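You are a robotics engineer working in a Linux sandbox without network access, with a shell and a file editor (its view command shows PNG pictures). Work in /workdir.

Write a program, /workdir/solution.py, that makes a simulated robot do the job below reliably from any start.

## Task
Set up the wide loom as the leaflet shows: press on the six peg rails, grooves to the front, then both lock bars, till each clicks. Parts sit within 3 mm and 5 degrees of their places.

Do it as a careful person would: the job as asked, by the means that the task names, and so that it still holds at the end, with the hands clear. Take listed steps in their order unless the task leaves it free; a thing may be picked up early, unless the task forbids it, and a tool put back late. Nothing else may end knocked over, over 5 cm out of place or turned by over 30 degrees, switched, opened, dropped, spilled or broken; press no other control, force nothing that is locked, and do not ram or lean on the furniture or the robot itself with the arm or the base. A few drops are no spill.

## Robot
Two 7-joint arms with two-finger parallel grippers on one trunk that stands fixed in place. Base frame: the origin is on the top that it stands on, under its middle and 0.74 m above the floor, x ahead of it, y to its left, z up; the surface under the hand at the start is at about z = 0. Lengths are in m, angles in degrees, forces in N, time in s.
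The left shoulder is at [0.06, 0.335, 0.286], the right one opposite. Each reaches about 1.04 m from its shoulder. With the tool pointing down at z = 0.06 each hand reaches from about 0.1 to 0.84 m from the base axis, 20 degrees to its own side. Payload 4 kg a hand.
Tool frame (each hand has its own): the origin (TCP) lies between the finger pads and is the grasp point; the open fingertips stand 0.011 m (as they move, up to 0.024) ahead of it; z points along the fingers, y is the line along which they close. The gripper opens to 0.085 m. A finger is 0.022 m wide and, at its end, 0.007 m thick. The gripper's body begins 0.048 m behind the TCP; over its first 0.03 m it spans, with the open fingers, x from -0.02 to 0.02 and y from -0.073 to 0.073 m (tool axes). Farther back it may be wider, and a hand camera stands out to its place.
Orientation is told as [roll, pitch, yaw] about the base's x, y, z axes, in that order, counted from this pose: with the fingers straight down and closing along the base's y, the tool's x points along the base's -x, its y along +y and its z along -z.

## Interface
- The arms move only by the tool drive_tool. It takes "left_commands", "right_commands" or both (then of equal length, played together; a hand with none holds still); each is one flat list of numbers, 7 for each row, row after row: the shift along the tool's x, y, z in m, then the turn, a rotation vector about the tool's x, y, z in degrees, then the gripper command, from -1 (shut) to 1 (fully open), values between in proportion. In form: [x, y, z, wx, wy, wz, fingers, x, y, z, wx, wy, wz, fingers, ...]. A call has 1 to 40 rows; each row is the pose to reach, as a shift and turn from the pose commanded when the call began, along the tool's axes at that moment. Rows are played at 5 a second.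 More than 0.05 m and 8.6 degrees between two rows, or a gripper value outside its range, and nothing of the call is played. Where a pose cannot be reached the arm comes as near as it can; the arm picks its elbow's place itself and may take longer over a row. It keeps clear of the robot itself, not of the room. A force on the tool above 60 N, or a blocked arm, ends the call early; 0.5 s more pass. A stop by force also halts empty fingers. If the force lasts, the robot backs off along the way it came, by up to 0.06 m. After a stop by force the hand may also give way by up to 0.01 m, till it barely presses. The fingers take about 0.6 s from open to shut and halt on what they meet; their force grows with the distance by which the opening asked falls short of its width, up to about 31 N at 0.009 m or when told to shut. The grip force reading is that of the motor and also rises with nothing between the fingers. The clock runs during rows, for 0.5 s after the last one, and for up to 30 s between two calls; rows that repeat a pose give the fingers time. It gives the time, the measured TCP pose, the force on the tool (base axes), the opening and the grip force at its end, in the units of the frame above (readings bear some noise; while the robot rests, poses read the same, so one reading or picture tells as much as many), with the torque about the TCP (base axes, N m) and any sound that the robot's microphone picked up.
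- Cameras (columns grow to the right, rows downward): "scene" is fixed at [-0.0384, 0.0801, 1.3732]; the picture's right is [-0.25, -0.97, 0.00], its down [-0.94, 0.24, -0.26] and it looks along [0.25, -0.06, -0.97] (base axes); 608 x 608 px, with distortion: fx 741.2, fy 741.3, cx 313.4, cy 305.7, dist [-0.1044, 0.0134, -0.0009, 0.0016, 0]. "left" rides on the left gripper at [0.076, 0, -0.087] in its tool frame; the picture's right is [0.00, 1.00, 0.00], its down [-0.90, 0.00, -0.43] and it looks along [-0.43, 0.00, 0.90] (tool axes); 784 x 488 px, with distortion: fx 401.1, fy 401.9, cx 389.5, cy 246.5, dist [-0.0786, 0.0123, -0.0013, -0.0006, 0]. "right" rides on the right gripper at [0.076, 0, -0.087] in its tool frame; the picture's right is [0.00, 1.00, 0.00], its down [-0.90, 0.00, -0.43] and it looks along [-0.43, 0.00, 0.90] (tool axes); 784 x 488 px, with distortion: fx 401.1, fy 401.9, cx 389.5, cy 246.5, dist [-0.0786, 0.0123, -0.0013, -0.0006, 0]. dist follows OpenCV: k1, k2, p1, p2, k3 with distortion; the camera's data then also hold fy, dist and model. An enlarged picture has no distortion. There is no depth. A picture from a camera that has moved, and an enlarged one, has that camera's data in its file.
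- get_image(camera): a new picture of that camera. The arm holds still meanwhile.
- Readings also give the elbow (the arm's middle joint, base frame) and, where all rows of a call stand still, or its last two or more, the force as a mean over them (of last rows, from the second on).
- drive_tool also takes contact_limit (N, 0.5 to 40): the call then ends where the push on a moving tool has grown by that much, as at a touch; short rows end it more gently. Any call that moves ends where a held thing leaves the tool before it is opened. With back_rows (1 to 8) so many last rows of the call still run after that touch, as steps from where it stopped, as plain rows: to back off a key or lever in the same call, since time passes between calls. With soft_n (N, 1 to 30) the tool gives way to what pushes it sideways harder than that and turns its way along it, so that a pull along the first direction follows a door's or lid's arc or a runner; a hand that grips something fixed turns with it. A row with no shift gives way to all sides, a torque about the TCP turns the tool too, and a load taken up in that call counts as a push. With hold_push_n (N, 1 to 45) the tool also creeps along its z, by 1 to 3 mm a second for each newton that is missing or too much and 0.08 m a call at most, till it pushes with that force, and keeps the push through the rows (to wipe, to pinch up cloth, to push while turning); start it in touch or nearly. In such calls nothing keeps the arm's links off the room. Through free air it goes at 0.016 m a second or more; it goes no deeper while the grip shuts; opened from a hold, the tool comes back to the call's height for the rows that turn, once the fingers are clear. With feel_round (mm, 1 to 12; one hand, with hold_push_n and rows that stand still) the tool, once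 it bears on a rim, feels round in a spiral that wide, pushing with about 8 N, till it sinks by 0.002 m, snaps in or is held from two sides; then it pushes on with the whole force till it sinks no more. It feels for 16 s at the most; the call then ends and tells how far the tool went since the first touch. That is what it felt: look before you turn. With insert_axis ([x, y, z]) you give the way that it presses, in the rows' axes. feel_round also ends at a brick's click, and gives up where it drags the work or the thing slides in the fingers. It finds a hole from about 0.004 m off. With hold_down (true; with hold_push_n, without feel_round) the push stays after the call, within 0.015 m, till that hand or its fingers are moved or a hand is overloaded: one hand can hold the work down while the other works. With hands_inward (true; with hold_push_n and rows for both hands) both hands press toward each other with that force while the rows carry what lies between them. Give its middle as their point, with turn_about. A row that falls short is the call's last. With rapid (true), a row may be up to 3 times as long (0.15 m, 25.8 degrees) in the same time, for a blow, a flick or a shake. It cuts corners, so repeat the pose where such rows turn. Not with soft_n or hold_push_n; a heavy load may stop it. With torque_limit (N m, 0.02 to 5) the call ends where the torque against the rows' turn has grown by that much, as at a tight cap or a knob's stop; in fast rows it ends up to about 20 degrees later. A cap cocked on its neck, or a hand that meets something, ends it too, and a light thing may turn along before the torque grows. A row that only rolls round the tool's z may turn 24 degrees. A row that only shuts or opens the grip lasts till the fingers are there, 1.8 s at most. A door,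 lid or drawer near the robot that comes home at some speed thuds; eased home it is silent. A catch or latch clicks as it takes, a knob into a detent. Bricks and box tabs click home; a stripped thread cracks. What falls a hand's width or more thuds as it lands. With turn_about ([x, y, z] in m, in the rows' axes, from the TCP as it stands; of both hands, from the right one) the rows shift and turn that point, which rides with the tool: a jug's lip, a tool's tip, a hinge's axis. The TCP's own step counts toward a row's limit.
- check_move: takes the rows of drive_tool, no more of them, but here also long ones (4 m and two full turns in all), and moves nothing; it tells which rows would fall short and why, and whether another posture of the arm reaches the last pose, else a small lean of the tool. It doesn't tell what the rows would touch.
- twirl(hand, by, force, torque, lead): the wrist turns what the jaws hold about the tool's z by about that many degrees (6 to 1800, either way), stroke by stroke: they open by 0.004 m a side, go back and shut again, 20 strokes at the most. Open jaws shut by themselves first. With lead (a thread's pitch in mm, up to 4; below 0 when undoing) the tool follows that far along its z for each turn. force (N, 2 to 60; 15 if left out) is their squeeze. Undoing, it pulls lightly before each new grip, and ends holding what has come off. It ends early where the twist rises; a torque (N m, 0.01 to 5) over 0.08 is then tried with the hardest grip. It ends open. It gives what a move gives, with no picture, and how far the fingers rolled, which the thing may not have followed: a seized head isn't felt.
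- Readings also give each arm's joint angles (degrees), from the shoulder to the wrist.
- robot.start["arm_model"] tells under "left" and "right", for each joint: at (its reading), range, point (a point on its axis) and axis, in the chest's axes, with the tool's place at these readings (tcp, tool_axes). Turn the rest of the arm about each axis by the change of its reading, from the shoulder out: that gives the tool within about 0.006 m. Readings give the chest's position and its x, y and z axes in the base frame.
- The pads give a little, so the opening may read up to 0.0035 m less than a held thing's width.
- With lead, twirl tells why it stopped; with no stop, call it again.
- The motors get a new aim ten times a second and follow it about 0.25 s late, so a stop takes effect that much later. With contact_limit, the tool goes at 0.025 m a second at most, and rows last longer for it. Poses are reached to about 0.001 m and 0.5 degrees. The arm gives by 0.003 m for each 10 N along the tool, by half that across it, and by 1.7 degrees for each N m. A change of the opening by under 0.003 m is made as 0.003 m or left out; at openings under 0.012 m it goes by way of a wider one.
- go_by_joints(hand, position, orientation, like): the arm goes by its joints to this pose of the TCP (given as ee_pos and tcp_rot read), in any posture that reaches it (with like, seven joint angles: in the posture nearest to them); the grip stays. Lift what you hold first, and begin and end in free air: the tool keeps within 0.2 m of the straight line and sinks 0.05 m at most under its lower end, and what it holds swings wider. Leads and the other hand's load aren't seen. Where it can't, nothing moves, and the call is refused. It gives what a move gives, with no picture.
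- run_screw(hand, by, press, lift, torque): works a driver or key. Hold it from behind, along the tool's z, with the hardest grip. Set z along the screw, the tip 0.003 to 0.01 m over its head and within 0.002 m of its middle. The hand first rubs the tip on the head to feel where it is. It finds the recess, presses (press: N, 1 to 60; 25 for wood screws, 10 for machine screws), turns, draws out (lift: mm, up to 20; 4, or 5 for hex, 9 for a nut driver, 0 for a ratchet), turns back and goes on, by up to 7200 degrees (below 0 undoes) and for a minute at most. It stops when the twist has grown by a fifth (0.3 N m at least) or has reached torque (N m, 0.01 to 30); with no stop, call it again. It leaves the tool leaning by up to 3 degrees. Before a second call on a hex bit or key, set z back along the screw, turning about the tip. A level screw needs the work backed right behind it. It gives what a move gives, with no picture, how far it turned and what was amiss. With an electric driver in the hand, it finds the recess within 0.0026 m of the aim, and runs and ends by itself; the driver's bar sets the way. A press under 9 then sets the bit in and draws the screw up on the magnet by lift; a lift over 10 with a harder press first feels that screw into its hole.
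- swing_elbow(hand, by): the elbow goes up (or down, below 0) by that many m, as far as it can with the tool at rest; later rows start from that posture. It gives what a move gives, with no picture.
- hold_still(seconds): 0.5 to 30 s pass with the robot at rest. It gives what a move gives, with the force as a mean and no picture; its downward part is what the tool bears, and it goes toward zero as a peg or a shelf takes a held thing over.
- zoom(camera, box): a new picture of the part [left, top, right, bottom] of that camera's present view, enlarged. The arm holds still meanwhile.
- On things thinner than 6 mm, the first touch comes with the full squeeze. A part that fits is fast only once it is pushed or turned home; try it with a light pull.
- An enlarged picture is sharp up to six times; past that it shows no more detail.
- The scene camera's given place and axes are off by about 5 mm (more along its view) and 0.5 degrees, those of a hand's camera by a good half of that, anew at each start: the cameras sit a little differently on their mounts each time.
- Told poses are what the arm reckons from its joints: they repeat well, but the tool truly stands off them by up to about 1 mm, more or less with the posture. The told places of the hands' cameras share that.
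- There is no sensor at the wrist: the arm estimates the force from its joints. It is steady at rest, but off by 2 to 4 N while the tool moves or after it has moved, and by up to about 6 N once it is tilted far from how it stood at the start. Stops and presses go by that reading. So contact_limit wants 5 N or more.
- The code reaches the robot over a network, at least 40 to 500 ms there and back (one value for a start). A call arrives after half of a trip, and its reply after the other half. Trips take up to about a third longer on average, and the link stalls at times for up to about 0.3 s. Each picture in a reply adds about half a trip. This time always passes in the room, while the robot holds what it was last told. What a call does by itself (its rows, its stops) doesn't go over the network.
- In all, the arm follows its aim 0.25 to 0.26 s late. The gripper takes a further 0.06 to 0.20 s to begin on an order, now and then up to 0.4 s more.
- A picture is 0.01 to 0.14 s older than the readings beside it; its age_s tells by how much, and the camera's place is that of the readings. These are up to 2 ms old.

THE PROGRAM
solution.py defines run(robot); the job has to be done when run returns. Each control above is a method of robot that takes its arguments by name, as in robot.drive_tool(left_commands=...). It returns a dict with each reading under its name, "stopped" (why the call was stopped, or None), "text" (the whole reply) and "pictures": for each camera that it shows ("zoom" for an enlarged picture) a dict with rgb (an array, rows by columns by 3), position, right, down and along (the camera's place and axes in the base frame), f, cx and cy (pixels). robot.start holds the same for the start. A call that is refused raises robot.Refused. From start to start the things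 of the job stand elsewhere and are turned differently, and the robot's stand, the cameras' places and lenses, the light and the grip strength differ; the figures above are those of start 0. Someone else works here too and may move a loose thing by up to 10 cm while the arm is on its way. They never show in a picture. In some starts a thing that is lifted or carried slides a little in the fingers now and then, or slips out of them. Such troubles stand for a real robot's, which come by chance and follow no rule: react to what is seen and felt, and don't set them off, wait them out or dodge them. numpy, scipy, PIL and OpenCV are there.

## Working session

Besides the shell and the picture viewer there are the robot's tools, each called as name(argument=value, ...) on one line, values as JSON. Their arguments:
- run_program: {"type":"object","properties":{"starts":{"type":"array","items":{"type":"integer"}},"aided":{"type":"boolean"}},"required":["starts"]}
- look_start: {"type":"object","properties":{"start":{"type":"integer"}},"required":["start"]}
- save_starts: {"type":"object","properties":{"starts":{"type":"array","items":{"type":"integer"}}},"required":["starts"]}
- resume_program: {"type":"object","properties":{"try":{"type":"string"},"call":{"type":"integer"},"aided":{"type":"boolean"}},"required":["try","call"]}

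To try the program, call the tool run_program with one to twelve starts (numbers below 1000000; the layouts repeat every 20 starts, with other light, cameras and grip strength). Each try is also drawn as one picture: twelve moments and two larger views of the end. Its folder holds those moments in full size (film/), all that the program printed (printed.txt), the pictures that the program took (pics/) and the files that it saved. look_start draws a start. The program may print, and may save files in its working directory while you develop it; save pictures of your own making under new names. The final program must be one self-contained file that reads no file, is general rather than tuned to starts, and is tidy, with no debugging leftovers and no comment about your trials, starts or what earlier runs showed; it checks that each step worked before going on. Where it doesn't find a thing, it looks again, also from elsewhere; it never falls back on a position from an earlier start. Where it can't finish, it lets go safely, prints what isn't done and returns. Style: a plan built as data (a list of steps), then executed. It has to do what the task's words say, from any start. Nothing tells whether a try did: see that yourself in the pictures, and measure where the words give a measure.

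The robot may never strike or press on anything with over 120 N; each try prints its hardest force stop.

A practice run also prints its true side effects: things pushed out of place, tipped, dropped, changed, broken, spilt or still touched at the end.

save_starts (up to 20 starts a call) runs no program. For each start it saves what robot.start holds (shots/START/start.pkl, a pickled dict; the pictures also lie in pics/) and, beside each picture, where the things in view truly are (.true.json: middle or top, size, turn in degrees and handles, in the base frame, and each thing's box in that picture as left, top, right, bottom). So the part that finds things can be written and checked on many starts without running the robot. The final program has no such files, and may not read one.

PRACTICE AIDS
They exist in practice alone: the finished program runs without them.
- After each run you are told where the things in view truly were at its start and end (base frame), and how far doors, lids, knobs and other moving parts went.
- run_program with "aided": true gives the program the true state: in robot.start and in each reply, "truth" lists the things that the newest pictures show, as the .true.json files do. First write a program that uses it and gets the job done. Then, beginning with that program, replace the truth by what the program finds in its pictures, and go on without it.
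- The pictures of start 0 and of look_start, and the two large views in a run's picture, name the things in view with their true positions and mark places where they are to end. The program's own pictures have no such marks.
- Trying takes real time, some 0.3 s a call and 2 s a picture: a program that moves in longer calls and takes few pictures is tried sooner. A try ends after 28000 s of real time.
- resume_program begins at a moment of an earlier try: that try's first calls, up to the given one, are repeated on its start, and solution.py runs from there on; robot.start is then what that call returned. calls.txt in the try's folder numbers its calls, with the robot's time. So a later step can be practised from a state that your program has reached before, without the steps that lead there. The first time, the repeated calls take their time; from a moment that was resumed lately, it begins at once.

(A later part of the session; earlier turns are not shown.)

run_program(starts=[520,521,522,523,524,525,526,527,528,529])

```text
start 520: the program ran to its end; ended at 624 s after 318 calls; force stops 0; side effects: none; picture: runs/040_start520/film.png
truly, at the start (base frame, m): wide loom plate middle [0.286, -0.018, 0.017], turned -95.0 degrees; pink peg rail middle [0.308, 0.177, 0.019], turned -93.0 degrees; blue peg rail middle [0.316, 0.307, 0.019], turned -93.0 degrees; pink peg rail middle [0.33, -0.293, 0.014], turned -100.0 degrees; blue peg rail middle [0.312, 0.242, 0.019], turned -93.0 degrees; pink peg rail middle [0.33, -0.215, 0.019], turned -91.0 degrees; blue peg rail middle [0.327, -0.345, 0.019], turned -91.0 degrees; purple lock bar middle [0.445, 0.234, 0.021], turned -93.0 degrees; purple lock bar middle [0.462, -0.283, 0.021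], turned -91.0 degrees; left rail board middle [0.34, 0.24, 0.004], turned -93.0 degrees; wide loom leaflet middle [0.606, -0.05, 0.133], turned -91.0 degrees; right rail board middle [0.357, -0.281, 0.004], turned -91.0 degrees; yellow tie-dyed t-shirt middle [0.306, 0.521, 0.034], its own corners (two of the hem, then the upper outer ends) [[0.385, 0.529, 0.002], [0.314, 0.518, 0.001], [0.257, 0.619, 0.001], [0.36, 0.445, 0.001]], the middle of its top edge [0.218, 0.545, 0.008], 20% lying open
truly, at the end (base frame, m): wide loom plate middle [0.287, -0.018, 0.017], turned -94.0 degrees; pink peg rail middle [0.293, 0.057, 0.027], turned -95.0 degrees; blue peg rail middle [0.29, 0.027, 0.027], turned -95.0 degrees; pink peg rail middle [0.283, -0.063, 0.027], turned -95.0 degrees; blue peg rail middle [0.286, -0.033, 0.027], turned -95.0 degrees; pink peg rail middle [0.288, -0.003, 0.027], turned -94.0 degrees; blue peg rail middle [0.281, -0.092, 0.027], turned -95.0 degrees; purple lock bar middle [0.204, -0.011, 0.033], turned -94.0 degrees; purple lock bar middle [0.369, -0.024, 0.033], turned 86.0 degrees; yellow tie-dyed t-shirt middle [0.306, 0.521, 0.034], its own corners (two of the hem, then the upper outer ends) [[0.385, 0.529, 0.002], [0.314, 0.518, 0.001], [0.257, 0.619, 0.001], [0.36, 0.445, 0.001]], the middle of its top edge [0.218, 0.545, 0.008], 20% lying open; right rail board middle [0.357, -0.281, 0.004], turned -91.0 degrees
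pink rail in lane 1: clicked home
pink rail in lane 3: clicked home
standing up a pink part
pink rail in lane 5: clicked home
blue rail in lane 2: clicked home
blue rail in lane 4: clicked home
blue rail in lane 6: clicked home
front lock bar: clicked home
press on the back lock bar: a purple part is not under the hand as expected
press on the back lock bar: a purple part is no longer to be seen where it was
back lock bar: clicked home
pink rail in lane 1: in place (0.1 mm, 0.1 degrees off)
blue rail in lane 2: in place (0.2 mm, 0.1 degrees off)
pink rail in lane 3: in place (0.1 mm, 0.1 degrees off)
blue rail in lane 4: in place (0.3 mm, 0.3 degrees off)
pink rail in lane 5: in place (0.2 mm, 0.1 degrees off)
blue rail in lane 6: in place (0.1 mm, 0.2 degrees off)
front lock bar: in place (0.3 mm, 0.6 degrees off)
back lock bar: in place (0.1 mm, 0.6 degrees off)
The loom is set up.

start 521: the program ran to its end; ended at 582 s after 306 calls; force stops 0; side effects: none; picture: runs/040_start521/film.png
truly, at the start (base frame, m): wide loom plate middle [0.228, 0.022, 0.017], turned -93.0 degrees; pink peg rail middle [0.242, 0.227, 0.019], turned -101.0 degrees; blue peg rail middle [0.267, 0.355, 0.019], turned -101.0 degrees; pink peg rail middle [0.282, -0.264, 0.019], turned -85.0 degrees; blue peg rail middle [0.254, 0.291, 0.019], turned -101.0 degrees; pink peg rail middle [0.276, -0.199, 0.019], turned -85.0 degrees; blue peg rail middle [0.287, -0.329, 0.019], turned -85.0 degrees; purple lock bar middle [0.385, 0.266, 0.021], turned -101.0 degrees; purple lock bar middle [0.414, -0.253, 0.021], turned -85.0 degrees; wide loom leaflet middle [0.567, 0.0, 0.133], turned -91.0 degrees; right rail board middle [0.31, -0.262, 0.004], turned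 -85.0 degrees; left rail board middle [0.282, 0.286, 0.004], turned -101.0 degrees; yellow tie-dyed t-shirt middle [0.256, 0.571, 0.034], its own corners (two of the hem, then the upper outer ends) [[0.336, 0.579, 0.002], [0.264, 0.568, 0.001], [0.207, 0.669, 0.001], [0.311, 0.495, 0.001]], the middle of its top edge [0.168, 0.595, 0.008], 20% lying open
truly, at the end (base frame, m): wide loom plate middle [0.229, 0.022, 0.017], turned -93.0 degrees; pink peg rail middle [0.233, 0.097, 0.027], turned -93.0 degrees; blue peg rail middle [0.232, 0.067, 0.027], turned -93.0 degrees; pink peg rail middle [0.227, -0.023, 0.027], turned -93.0 degrees; blue peg rail middle [0.228, 0.007, 0.027], turned -93.0 degrees; pink peg rail middle [0.23, 0.037, 0.027], turned -93.0 degrees; blue peg rail middle [0.225, -0.053, 0.027], turned -93.0 degrees; purple lock bar middle [0.146, 0.026, 0.033], turned -93.0 degrees; purple lock bar middle [0.312, 0.017, 0.033], turned -93.0 degrees; yellow tie-dyed t-shirt middle [0.256, 0.571, 0.034], its own corners (two of the hem, then the upper outer ends) [[0.336, 0.579, 0.002], [0.264, 0.568, 0.001], [0.207, 0.669, 0.001], [0.311, 0.495, 0.001]], the middle of its top edge [0.168, 0.595, 0.008], 20% lying open; right rail board middle [0.31, -0.262, 0.004], turned -85.0 degrees
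pink rail in lane 1: clicked home
pink rail in lane 3: clicked home
pink rail in lane 5: clicked home
blue rail in lane 2: clicked home
blue rail in lane 4: clicked home
press on the blue rail in lane 6: a blue part is not under the hand as expected
press on the blue rail in lane 6: a blue part is no longer to be seen where it was
blue rail in lane 6: clicked home
front lock bar: clicked home
back lock bar: clicked home
pink rail in lane 1: in place (0.1 mm, 0.0 degrees off)
blue rail in lane 2: in place (0.2 mm, 0.0 degrees off)
pink rail in lane 3: in place (0.3 mm, 0.1 degrees off)
blue rail in lane 4: in place (0.2 mm, 0.8 degrees off)
pink rail in lane 5: in place (0.2 mm, 0.1 degrees off)
blue rail in lane 6: in place (0.2 mm, 0.2 degrees off)
front lock bar: in place (0.2 mm, 0.2 degrees off)
back lock bar: in place (0.2 mm, 0.7 degrees off)
The loom is set up.

start 522: the program ran to its end; ended at 619 s after 311 calls; force stops 0; side effects: none; picture: runs/040_start522/film.png
truly, at the start (base frame, m): wide loom plate middle [0.292, -0.021, 0.017], turned -82.0 degrees; pink peg rail middle [0.318, 0.175, 0.019], turned -87.0 degrees; blue peg rail middle [0.311, 0.305, 0.019], turned -87.0 degrees; pink peg rail middle [0.319, -0.284, 0.019], turned -89.0 degrees; blue peg rail middle [0.315, 0.24, 0.019], turned -87.0 degrees; pink peg rail middle [0.317, -0.219, 0.019], turned -89.0 degrees; blue peg rail middle [0.307, -0.341, 0.014], turned 91.0 degrees; purple lock bar middle [0.448, 0.247, 0.021], turned -87.0 degrees; purple lock bar middle [0.452, -0.281, 0.021], turned -89.0 degrees; right rail board middle [0.347, -0.283, 0.004], turned -89.0 degrees; wide loom leaflet middle [0.61, 0.009, 0.133], turned -93.0 degrees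; left rail board middle [0.343, 0.242, 0.004], turned -87.0 degrees
truly, at the end (base frame, m): wide loom plate middle [0.293, -0.02, 0.017], turned -82.0 degrees; pink peg rail middle [0.282, 0.054, 0.027], turned -82.0 degrees; blue peg rail middle [0.287, 0.024, 0.027], turned -82.0 degrees; pink peg rail middle [0.299, -0.065, 0.027], turned -82.0 degrees; blue peg rail middle [0.295, -0.035, 0.027], turned -82.0 degrees; pink peg rail middle [0.291, -0.005, 0.027], turned -82.0 degrees; blue peg rail middle [0.303, -0.095, 0.027], turned -82.0 degrees; purple lock bar middle [0.375, -0.009, 0.033], turned -82.0 degrees; purple lock bar middle [0.21, -0.032, 0.033], turned -82.0 degrees; yellow tie-dyed t-shirt middle [0.306, 0.521, 0.034], its own corners (two of the hem, then the upper outer ends) [[0.385, 0.529, 0.002], [0.314, 0.518, 0.001], [0.257, 0.619, 0.001], [0.36, 0.445, 0.001]], the middle of its top edge [0.218, 0.545, 0.008], 20% lying open; right rail board middle [0.347, -0.283, 0.004], turned -89.0 degrees
press on the pink rail in lane 1: a pink part is not under the hand as expected
press on the pink rail in lane 1: a pink part is no longer to be seen where it was
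pink rail in lane 1: clicked home
pink rail in lane 3: clicked home
pink rail in lane 5: clicked home
blue rail in lane 2: clicked home
blue rail in lane 4: clicked home
standing up a blue part
blue rail in lane 6: clicked home
front lock bar: clicked home
back lock bar: clicked home
pink rail in lane 1: in place (0.3 mm, 0.2 degrees off)
blue rail in lane 2: in place (0.4 mm, 0.1 degrees off)
pink rail in lane 3: in place (0.2 mm, 0.3 degrees off)
blue rail in lane 4: in place (0.2 mm, 0.2 degrees off)
pink rail in lane 5: in place (0.2 mm, 0.2 degrees off)
blue rail in lane 6: in place (0.0 mm, 0.1 degrees off)
front lock bar: in place (0.1 mm, 0.4 degrees off)
back lock bar: in place (0.1 mm, 0.6 degrees off)
The loom is set up.

start 523: the program ran to its end; ended at 557 s after 299 calls; force stops 0; side effects: none; picture: runs/040_start523/film.png
truly, at the start (base frame, m): wide loom plate middle [0.274, 0.019, 0.017], turned -96.0 degrees; pink peg rail middle [0.267, 0.208, 0.019], turned -88.0 degrees; blue peg rail middle [0.263, 0.338, 0.019], turned -88.0 degrees; pink peg rail middle [0.274, -0.25, 0.019], turned -90.0 degrees; blue peg rail middle [0.265, 0.273, 0.019], turned -88.0 degrees; pink peg rail middle [0.274, -0.185, 0.019], turned -90.0 degrees; blue peg rail middle [0.274, -0.315, 0.019], turned -90.0 degrees; purple lock bar middle [0.398, 0.277, 0.021], turned -88.0 degrees; purple lock bar middle [0.407, -0.25, 0.021], turned -90.0 degrees; wide loom leaflet middle [0.557, 0.061, 0.133], turned -90.0 degrees; left rail board middle [0.293, 0.274, 0.004], turned -88.0 degrees; right rail board middle [0.302, -0.25, 0.004], turned -90.0 degrees
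truly, at the end (base frame, m): wide loom plate middle [0.275, 0.019, 0.017], turned -96.0 degrees; pink peg rail middle [0.283, 0.093, 0.027], turned -96.0 degrees; blue peg rail middle [0.28, 0.063, 0.027], turned -96.0 degrees; pink peg rail middle [0.27, -0.026, 0.027], turned -96.0 degrees; blue peg rail middle [0.273, 0.004, 0.027], turned -96.0 degrees; pink peg rail middle [0.276, 0.034, 0.027], turned -96.0 degrees; blue peg rail middle [0.267, -0.056, 0.027], turned -96.0 degrees; purple lock bar middle [0.192, 0.028, 0.033], turned -96.0 degrees; purple lock bar middle [0.357, 0.01, 0.033], turned -96.0 degrees; yellow tie-dyed t-shirt middle [0.256, 0.571, 0.034], its own corners (two of the hem, then the upper outer ends) [[0.336, 0.579, 0.002], [0.264, 0.568, 0.001], [0.207, 0.669, 0.001], [0.311, 0.495, 0.001]], the middle of its top edge [0.168, 0.595, 0.008], 20% lying open; right rail board middle [0.302, -0.25, 0.004], turned -90.0 degrees
pink rail in lane 1: clicked home
pink rail in lane 3: clicked home
pink rail in lane 5: clicked home
blue rail in lane 2: clicked home
press on the blue rail in lane 4: the blue part slipped out of the fingers
blue rail in lane 4: clicked home
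blue rail in lane 6: clicked home
front lock bar: clicked home
back lock bar: clicked home
pink rail in lane 1: in place (0.1 mm, 0.1 degrees off)
blue rail in lane 2: in place (0.2 mm, 0.2 degrees off)
pink rail in lane 3: in place (0.2 mm, 0.1 degrees off)
blue rail in lane 4: in place (0.1 mm, 0.7 degrees off)
pink rail in lane 5: in place (0.1 mm, 0.1 degrees off)
blue rail in lane 6: in place (0.2 mm, 0.3 degrees off)
front lock bar: in place (0.2 mm, 0.2 degrees off)
back lock bar: in place (0.2 mm, 0.6 degrees off)
The loom is set up.

start 524: the program ran to its end; ended at 744 s after 340 calls; force stops 0; side effects: none; picture: runs/040_start524/film.png
truly, at the start (base frame, m): wide loom plate middle [0.24, 0.076, 0.017], turned -101.0 degrees; pink peg rail middle [0.257, 0.275, 0.019], turned -89.0 degrees; blue peg rail middle [0.254, 0.405, 0.019], turned -89.0 degrees; pink peg rail middle [0.275, -0.225, 0.019], turned -93.0 degrees; blue peg rail middle [0.262, 0.327, 0.014], turned -102.0 degrees; pink peg rail middle [0.265, -0.156, 0.014], turned 88.0 degrees; blue peg rail middle [0.272, -0.29, 0.019], turned -93.0 degrees; purple lock bar middle [0.389, 0.343, 0.021], turned -89.0 degrees; purple lock bar middle [0.408, -0.231, 0.021], turned -93.0 degrees; wide loom leaflet middle [0.565, 0.063, 0.133], turned -89.0 degrees; right rail board middle [0.303, -0.226, 0.004], turned -93.0 degrees; left rail board middle [0.284, 0.341, 0.004], turned -89.0 degrees; yellow tie-dyed t-shirt middle [0.256, 0.621, 0.034], its own corners (two of the hem, then the upper outer ends) [[0.336, 0.629, 0.002], [0.264, 0.618, 0.001], [0.207, 0.719, 0.001], [0.311, 0.545, 0.001]], the middle of its top edge [0.168, 0.645, 0.008], 20%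 lying open
truly, at the end (base frame, m): wide loom plate middle [0.241, 0.076, 0.017], turned -101.0 degrees; pink peg rail middle [0.255, 0.15, 0.027], turned -101.0 degrees; blue peg rail middle [0.249, 0.12, 0.027], turned -101.0 degrees; pink peg rail middle [0.232, 0.032, 0.027], turned -101.0 degrees; blue peg rail middle [0.238, 0.061, 0.027], turned -101.0 degrees; pink peg rail middle [0.243, 0.091, 0.027], turned -101.0 degrees; blue peg rail middle [0.226, 0.002, 0.027], turned -101.0 degrees; purple lock bar middle [0.159, 0.092, 0.033], turned 79.0 degrees; purple lock bar middle [0.322, 0.06, 0.033], turned -101.0 degrees; yellow tie-dyed t-shirt middle [0.256, 0.621, 0.034], its own corners (two of the hem, then the upper outer ends) [[0.336, 0.629, 0.002], [0.264, 0.618, 0.001], [0.207, 0.719, 0.001], [0.311, 0.545, 0.001]], the middle of its top edge [0.168, 0.645, 0.008], 20% lying open; right rail board middle [0.303, -0.226, 0.004], turned -93.0 degrees; left rail board middle [0.284, 0.341, 0.004], turned -89.0 degrees
pink rail in lane 1: clicked home
standing up a pink part
pink rail in lane 3: clicked home
pink rail in lane 5: clicked home
blue rail in lane 2: clicked home
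standing up a blue part
blue rail in lane 4: clicked home
blue rail in lane 6: clicked home
front lock bar: clicked home
back lock bar: clicked home
pink rail in lane 1: in place (0.1 mm, 0.0 degrees off)
blue rail in lane 2: in place (0.2 mm, 0.0 degrees off)
pink rail in lane 3: in place (0.1 mm, 0.2 degrees off)
blue rail in lane 4: in place (0.2 mm, 0.2 degrees off)
pink rail in lane 5: in place (0.1 mm, 0.1 degrees off)
blue rail in lane 6: in place (0.1 mm, 0.2 degrees off)
front lock bar: in place (0.3 mm, 0.3 degrees off)
back lock bar: in place (0.3 mm, 0.2 degrees off)
The loom is set up.

start 525: the program ran to its end; ended at 510 s after 267 calls; force stops 0; side effects: none; picture: runs/040_start525/film.png
truly, at the start (base frame, m): wide loom plate middle [0.268, 0.176, 0.017], turned -93.0 degrees; pink peg rail middle [0.264, 0.377, 0.019], turned -83.0 degrees; blue peg rail middle [0.248, 0.506, 0.019], turned -83.0 degrees; pink peg rail middle [0.279, -0.074, 0.019], turned -90.0 degrees; blue peg rail middle [0.256, 0.441, 0.019], turned -83.0 degrees; pink peg rail middle [0.279, -0.009, 0.019], turned -90.0 degrees; blue peg rail middle [0.278, -0.139, 0.019], turned -90.0 degrees; purple lock bar middle [0.388, 0.457, 0.021], turned -83.0 degrees; purple lock bar middle [0.412, -0.075, 0.021], turned -90.0 degrees; right rail board middle [0.307, -0.074, 0.004], turned -90.0 degrees; left rail board middle [0.283, 0.445, 0.004], turned -83.0 degrees; wide loom leaflet middle [0.558, 0.253, 0.133], turned -88.0 degrees; yellow tie-dyed t-shirt middle [0.256, 0.721, 0.034], its own corners (two of the hem, then the upper outer ends) [[0.336, 0.729, 0.002], [0.264, 0.718, 0.001], [0.207, 0.819, 0.001], [0.311, 0.645, 0.001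]], the middle of its top edge [0.168, 0.745, 0.008], 20% lying open
truly, at the end (base frame, m): wide loom plate middle [0.269, 0.176, 0.017], turned -93.0 degrees; pink peg rail middle [0.266, 0.131, 0.027], turned -93.0 degrees; blue peg rail middle [0.271, 0.221, 0.027], turned -93.0 degrees; pink peg rail middle [0.269, 0.191, 0.027], turned -93.0 degrees; blue peg rail middle [0.268, 0.161, 0.027], turned -93.0 degrees; pink peg rail middle [0.272, 0.251, 0.027], turned -93.0 degrees; blue peg rail middle [0.265, 0.102, 0.027], turned -93.0 degrees; purple lock bar middle [0.351, 0.172, 0.033], turned 87.0 degrees; purple lock bar middle [0.186, 0.18, 0.033], turned -93.0 degrees; yellow tie-dyed t-shirt middle [0.256, 0.721, 0.034], its own corners (two of the hem, then the upper outer ends) [[0.336, 0.729, 0.002], [0.264, 0.718, 0.001], [0.207, 0.819, 0.001], [0.311, 0.645, 0.001]], the middle of its top edge [0.168, 0.745, 0.008], 20% lying open; left rail board middle [0.283, 0.445, 0.004], turned -83.0 degrees; right rail board middle [0.307, -0.074, 0.004], turned -90.0 degrees
pink rail in lane 1: clicked home
pink rail in lane 3: clicked home
pink rail in lane 5: clicked home
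blue rail in lane 2: clicked home
blue rail in lane 4: clicked home
blue rail in lane 6: clicked home
front lock bar: clicked home
back lock bar: clicked home
pink rail in lane 1: in place (0.3 mm, 0.4 degrees off)
blue rail in lane 2: in place (0.3 mm, 0.2 degrees off)
pink rail in lane 3: in place (0.4 mm, 0.5 degrees off)
blue rail in lane 4: in place (0.4 mm, 0.2 degrees off)
pink rail in lane 5: in place (0.2 mm, 0.1 degrees off)
blue rail in lane 6: in place (0.3 mm, 0.2 degrees off)
front lock bar: in place (0.4 mm, 0.2 degrees off)
back lock bar: in place (0.3 mm, 0.6 degrees off)
The loom is set up.

start 526: the program ran to its end; ended at 626 s after 276 calls; force stops 0; side effects: none; picture: runs/040_start526/film.png
truly, at the start (base frame, m): wide loom plate middle [0.297, 0.219, 0.017], turned -2.0 degrees; pink peg rail middle [0.304, 0.4, 0.019], turned -83.0 degrees; blue peg rail middle [0.288, 0.529, 0.019], turned -83.0 degrees; pink peg rail middle [0.327, -0.023, 0.019], turned -85.0 degrees; blue peg rail middle [0.296, 0.465, 0.019], turned -83.0 degrees; pink peg rail middle [0.322, 0.042, 0.019], turned -85.0 degrees; blue peg rail middle [0.332, -0.088, 0.019], turned -85.0 degrees; purple lock bar middle [0.428, 0.48, 0.021], turned -83.0 degrees; purple lock bar middle [0.459, -0.013, 0.021], turned -85.0 degrees; wide loom leaflet middle [0.62, 0.225, 0.133], turned -90.0 degrees; right rail board middle [0.355, -0.021, 0.004], turned -85.0 degrees; left rail board middle [0.324, 0.468, 0.004], turned -83.0 degrees; yellow tie-dyed t-shirt middle [0.305, 0.771, 0.034], its own corners (two of the hem, then the upper outer ends) [[0.385, 0.779, 0.002], [0.314, 0.768, 0.001], [0.257, 0.869, 0.001], [0.36, 0.695, 0.001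]], the middle of its top edge [0.218, 0.795, 0.008], 20% lying open
truly, at the end (base frame, m): wide loom plate middle [0.297, 0.22, 0.017], turned -2.0 degrees; pink peg rail middle [0.342, 0.218, 0.027], turned -2.0 degrees; blue peg rail middle [0.312, 0.219, 0.027], turned -2.0 degrees; pink peg rail middle [0.282, 0.22, 0.027], turned -2.0 degrees; blue peg rail middle [0.372, 0.217, 0.027], turned -2.0 degrees; pink peg rail middle [0.222, 0.222, 0.027], turned -2.0 degrees; blue peg rail middle [0.252, 0.221, 0.027], turned -2.0 degrees; purple lock bar middle [0.3, 0.303, 0.033], turned 178.0 degrees; purple lock bar middle [0.294, 0.137, 0.033], turned -2.0 degrees; yellow tie-dyed t-shirt middle [0.305, 0.771, 0.034], its own corners (two of the hem, then the upper outer ends) [[0.385, 0.779, 0.002], [0.314, 0.768, 0.001], [0.257, 0.869, 0.001], [0.36, 0.695, 0.001]], the middle of its top edge [0.218, 0.795, 0.008], 20% lying open; left rail board middle [0.324, 0.468, 0.004], turned -83.0 degrees; right rail board middle [0.355, -0.021, 0.004], turned -85.0 degrees
pink rail in lane 1: clicked home
pink rail in lane 3: clicked home
pink rail in lane 5: clicked home
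blue rail in lane 2: clicked home
blue rail in lane 4: clicked home
blue rail in lane 6: clicked home
front lock bar: clicked home
back lock bar: clicked home
pink rail in lane 1: in place (0.3 mm, 0.4 degrees off)
blue rail in lane 2: in place (0.3 mm, 0.1 degrees off)
pink rail in lane 3: in place (0.3 mm, 0.1 degrees off)
blue rail in lane 4: in place (0.3 mm, 0.1 degrees off)
pink rail in lane 5: in place (0.2 mm, 0.2 degrees off)
blue rail in lane 6: in place (0.1 mm, 0.3 degrees off)
front lock bar: in place (0.3 mm, 0.5 degrees off)
back lock bar: in place (0.3 mm, 0.7 degrees off)
The loom is set up.

start 527: the program ran to its end; ended at 625 s after 284 calls; force stops 0; side effects: none; picture: runs/040_start527/film.png
truly, at the start (base frame, m): wide loom plate middle [0.296, 0.082, 0.017], turned -94.0 degrees; pink peg rail middle [0.292, 0.272, 0.019], turned -95.0 degrees; blue peg rail middle [0.303, 0.402, 0.019], turned -95.0 degrees; pink peg rail middle [0.317, -0.18, 0.019], turned -90.0 degrees; blue peg rail middle [0.297, 0.337, 0.019], turned -95.0 degrees; pink peg rail middle [0.317, -0.115, 0.019], turned -90.0 degrees; blue peg rail middle [0.317, -0.245, 0.019], turned -90.0 degrees; purple lock bar middle [0.43, 0.325, 0.021], turned -95.0 degrees; purple lock bar middle [0.45, -0.18, 0.021], turned -90.0 degrees; wide loom leaflet middle [0.605, 0.143, 0.133], turned -91.0 degrees; left rail board middle [0.325, 0.334, 0.004], turned -95.0 degrees; right rail board middle [0.345, -0.18, 0.004], turned -90.0 degrees; yellow tie-dyed t-shirt middle [0.306, 0.621, 0.034], its own corners (two of the hem, then the upper outer ends) [[0.386, 0.629, 0.002], [0.314, 0.618, 0.001], [0.257, 0.719, 0.001], [0.361, 0.545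, 0.001]], the middle of its top edge [0.218, 0.645, 0.008], 20% lying open
truly, at the end (base frame, m): wide loom plate middle [0.297, 0.082, 0.017], turned -94.0 degrees; pink peg rail middle [0.301, 0.157, 0.027], turned -93.0 degrees; blue peg rail middle [0.299, 0.127, 0.027], turned -94.0 degrees; pink peg rail middle [0.294, 0.037, 0.027], turned -94.0 degrees; blue peg rail middle [0.296, 0.067, 0.027], turned -93.0 degrees; pink peg rail middle [0.297, 0.097, 0.027], turned -93.0 degrees; blue peg rail middle [0.292, 0.007, 0.027], turned -93.0 degrees; purple lock bar middle [0.214, 0.087, 0.033], turned -94.0 degrees; purple lock bar middle [0.379, 0.077, 0.033], turned -94.0 degrees; yellow tie-dyed t-shirt middle [0.306, 0.621, 0.034], its own corners (two of the hem, then the upper outer ends) [[0.386, 0.629, 0.002], [0.314, 0.618, 0.001], [0.257, 0.719, 0.001], [0.361, 0.545, 0.001]], the middle of its top edge [0.218, 0.645, 0.008], 20% lying open; right rail board middle [0.345, -0.18, 0.004], turned -90.0 degrees; left rail board middle [0.325, 0.334, 0.004], turned -95.0 degrees
pink rail in lane 1: clicked home
pink rail in lane 3: clicked home
pink rail in lane 5: clicked home
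blue rail in lane 2: clicked home
blue rail in lane 4: clicked home
blue rail in lane 6: clicked home
press on the front lock bar: a purple part is not under the hand as expected
press on the front lock bar: a purple part is no longer to be seen where it was
front lock bar: clicked home
back lock bar: clicked home
pink rail in lane 1: in place (0.1 mm, 0.1 degrees off)
blue rail in lane 2: in place (0.2 mm, 0.2 degrees off)
pink rail in lane 3: in place (0.1 mm, 0.3 degrees off)
blue rail in lane 4: in place (0.3 mm, 0.3 degrees off)
pink rail in lane 5: in place (0.1 mm, 0.3 degrees off)
blue rail in lane 6: in place (0.1 mm, 0.2 degrees off)
front lock bar: in place (0.3 mm, 0.1 degrees off)
back lock bar: in place (0.3 mm, 0.3 degrees off)
The loom is set up.

start 528: the program ran to its end; ended at 569 s after 267 calls; force stops 0; side effects: none; picture: runs/040_start528/film.png
truly, at the start (base frame, m): wide loom plate middle [0.312, 0.176, 0.017], turned -92.0 degrees; pink peg rail middle [0.25, 0.358, 0.019], turned -92.0 degrees; blue peg rail middle [0.254, 0.488, 0.019], turned -92.0 degrees; pink peg rail middle [0.278, -0.123, 0.019], turned -84.0 degrees; blue peg rail middle [0.252, 0.423, 0.019], turned -92.0 degrees; pink peg rail middle [0.271, -0.058, 0.019], turned -84.0 degrees; blue peg rail middle [0.286, -0.188, 0.019], turned -84.0 degrees; purple lock bar middle [0.385, 0.419, 0.021], turned -92.0 degrees; purple lock bar middle [0.41, -0.108, 0.021], turned -84.0 degrees; yellow tie-dyed t-shirt middle [0.256, 0.721, 0.034], its own corners (two of the hem, then the upper outer ends) [[0.335, 0.729, 0.002], [0.264, 0.718, 0.001], [0.207, 0.819, 0.001], [0.31, 0.645, 0.001]], the middle of its top edge [0.168, 0.745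, 0.008], 20% lying open; wide loom leaflet middle [0.57, 0.175, 0.133], turned -90.0 degrees; left rail board middle [0.28, 0.422, 0.004], turned -92.0 degrees; right rail board middle [0.306, -0.12, 0.004], turned -84.0 degrees
truly, at the end (base frame, m): wide loom plate middle [0.313, 0.177, 0.017], turned -92.0 degrees; pink peg rail middle [0.316, 0.252, 0.027], turned -92.0 degrees; blue peg rail middle [0.315, 0.222, 0.027], turned -92.0 degrees; pink peg rail middle [0.312, 0.132, 0.027], turned -92.0 degrees; blue peg rail middle [0.313, 0.162, 0.027], turned -92.0 degrees; pink peg rail middle [0.314, 0.192, 0.027], turned -92.0 degrees; blue peg rail middle [0.311, 0.102, 0.027], turned -92.0 degrees; purple lock bar middle [0.396, 0.175, 0.033], turned 88.0 degrees; purple lock bar middle [0.23, 0.18, 0.033], turned -92.0 degrees; yellow tie-dyed t-shirt middle [0.256, 0.721, 0.034], its own corners (two of the hem, then the upper outer ends) [[0.335, 0.729, 0.002], [0.264, 0.718, 0.001], [0.207, 0.819, 0.001], [0.31, 0.645, 0.001]], the middle of its top edge [0.168, 0.745, 0.008], 20% lying open; right rail board middle [0.306, -0.12, 0.004], turned -84.0 degrees; left rail board middle [0.28, 0.422, 0.004], turned -92.0 degrees
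pink rail in lane 1: clicked home
pink rail in lane 3: clicked home
pink rail in lane 5: clicked home
blue rail in lane 2: clicked home
blue rail in lane 4: clicked home
blue rail in lane 6: clicked home
front lock bar: clicked home
back lock bar: clicked home
pink rail in lane 1: in place (0.3 mm, 0.3 degrees off)
blue rail in lane 2: in place (0.4 mm, 0.1 degrees off)
pink rail in lane 3: in place (0.5 mm, 0.4 degrees off)
blue rail in lane 4: in place (0.2 mm, 0.3 degrees off)
pink rail in lane 5: in place (0.2 mm, 0.2 degrees off)
blue rail in lane 6: in place (0.1 mm, 0.3 degrees off)
front lock bar: in place (0.2 mm, 0.8 degrees off)
back lock bar: in place (0.3 mm, 0.4 degrees off)
The loom is set up.

start 529: the program ran to its end; ended at 768 s after 377 calls; force stops 0; side effects: none; picture: runs/040_start529/film.png
truly, at the start (base frame, m): wide loom plate middle [0.287, 0.024, 0.017], turned -94.0 degrees; pink peg rail middle [0.269, 0.215, 0.019], turned -85.0 degrees; blue peg rail middle [0.259, 0.357, 0.014], turned -35.0 degrees; pink peg rail middle [0.277, -0.263, 0.019], turned -88.0 degrees; blue peg rail middle [0.263, 0.28, 0.019], turned -85.0 degrees; pink peg rail middle [0.274, -0.198, 0.019], turned -88.0 degrees; blue peg rail middle [0.279, -0.328, 0.019], turned -88.0 degrees; purple lock bar middle [0.396, 0.292, 0.021], turned -85.0 degrees; purple lock bar middle [0.41, -0.258, 0.021], turned -88.0 degrees; wide loom leaflet middle [0.572, 0.024, 0.133], turned -90.0 degrees; right rail board middle [0.305, -0.262, 0.004], turned -88.0 degrees; left rail board middle [0.291, 0.283, 0.004], turned -85.0 degrees
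truly, at the end (base frame, m): wide loom plate middle [0.288, 0.024, 0.017], turned -94.0 degrees; pink peg rail middle [0.294, 0.099, 0.027], turned -94.0 degrees; blue peg rail middle [0.291, 0.069, 0.027], turned -94.0 degrees; pink peg rail middle [0.285, -0.021, 0.027], turned -94.0 degrees; blue peg rail middle [0.287, 0.009, 0.027], turned -94.0 degrees; pink peg rail middle [0.289, 0.039, 0.027], turned -94.0 degrees; blue peg rail middle [0.283, -0.051, 0.027], turned -94.0 degrees; purple lock bar middle [0.205, 0.03, 0.033], turned -94.0 degrees; purple lock bar middle [0.371, 0.018, 0.033], turned -94.0 degrees; yellow tie-dyed t-shirt middle [0.256, 0.571, 0.034], its own corners (two of the hem, then the upper outer ends) [[0.336, 0.579, 0.002], [0.264, 0.568, 0.001], [0.207, 0.669, 0.001], [0.311, 0.495, 0.001]], the middle of its top edge [0.168, 0.595, 0.008], 20% lying open; right rail board middle [0.305, -0.262, 0.004], turned -88.0 degrees
pink rail in lane 1: clicked home
pink rail in lane 3: clicked home
press on the pink rail in lane 5: the pink part slipped out of the fingers
standing up a pink part
pink rail in lane 5: clicked home
standing up a blue part
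blue rail in lane 2: clicked home
blue rail in lane 4: clicked home
blue rail in lane 6: clicked home
press on the front lock bar: the purple part slipped out of the fingers
front lock bar: clicked home
back lock bar: clicked home
pink rail in lane 1: in place (0.1 mm, 0.1 degrees off)
blue rail in lane 2: in place (0.1 mm, 0.1 degrees off)
pink rail in lane 3: in place (0.1 mm, 0.0 degrees off)
blue rail in lane 4: in place (0.3 mm, 0.3 degrees off)
pink rail in lane 5: in place (0.1 mm, 0.1 degrees off)
blue rail in lane 6: in place (0.1 mm, 0.1 degrees off)
front lock bar: in place (0.1 mm, 0.2 degrees off)
back lock bar: in place (0.3 mm, 0.4 degrees off)
The loom is set up.
```

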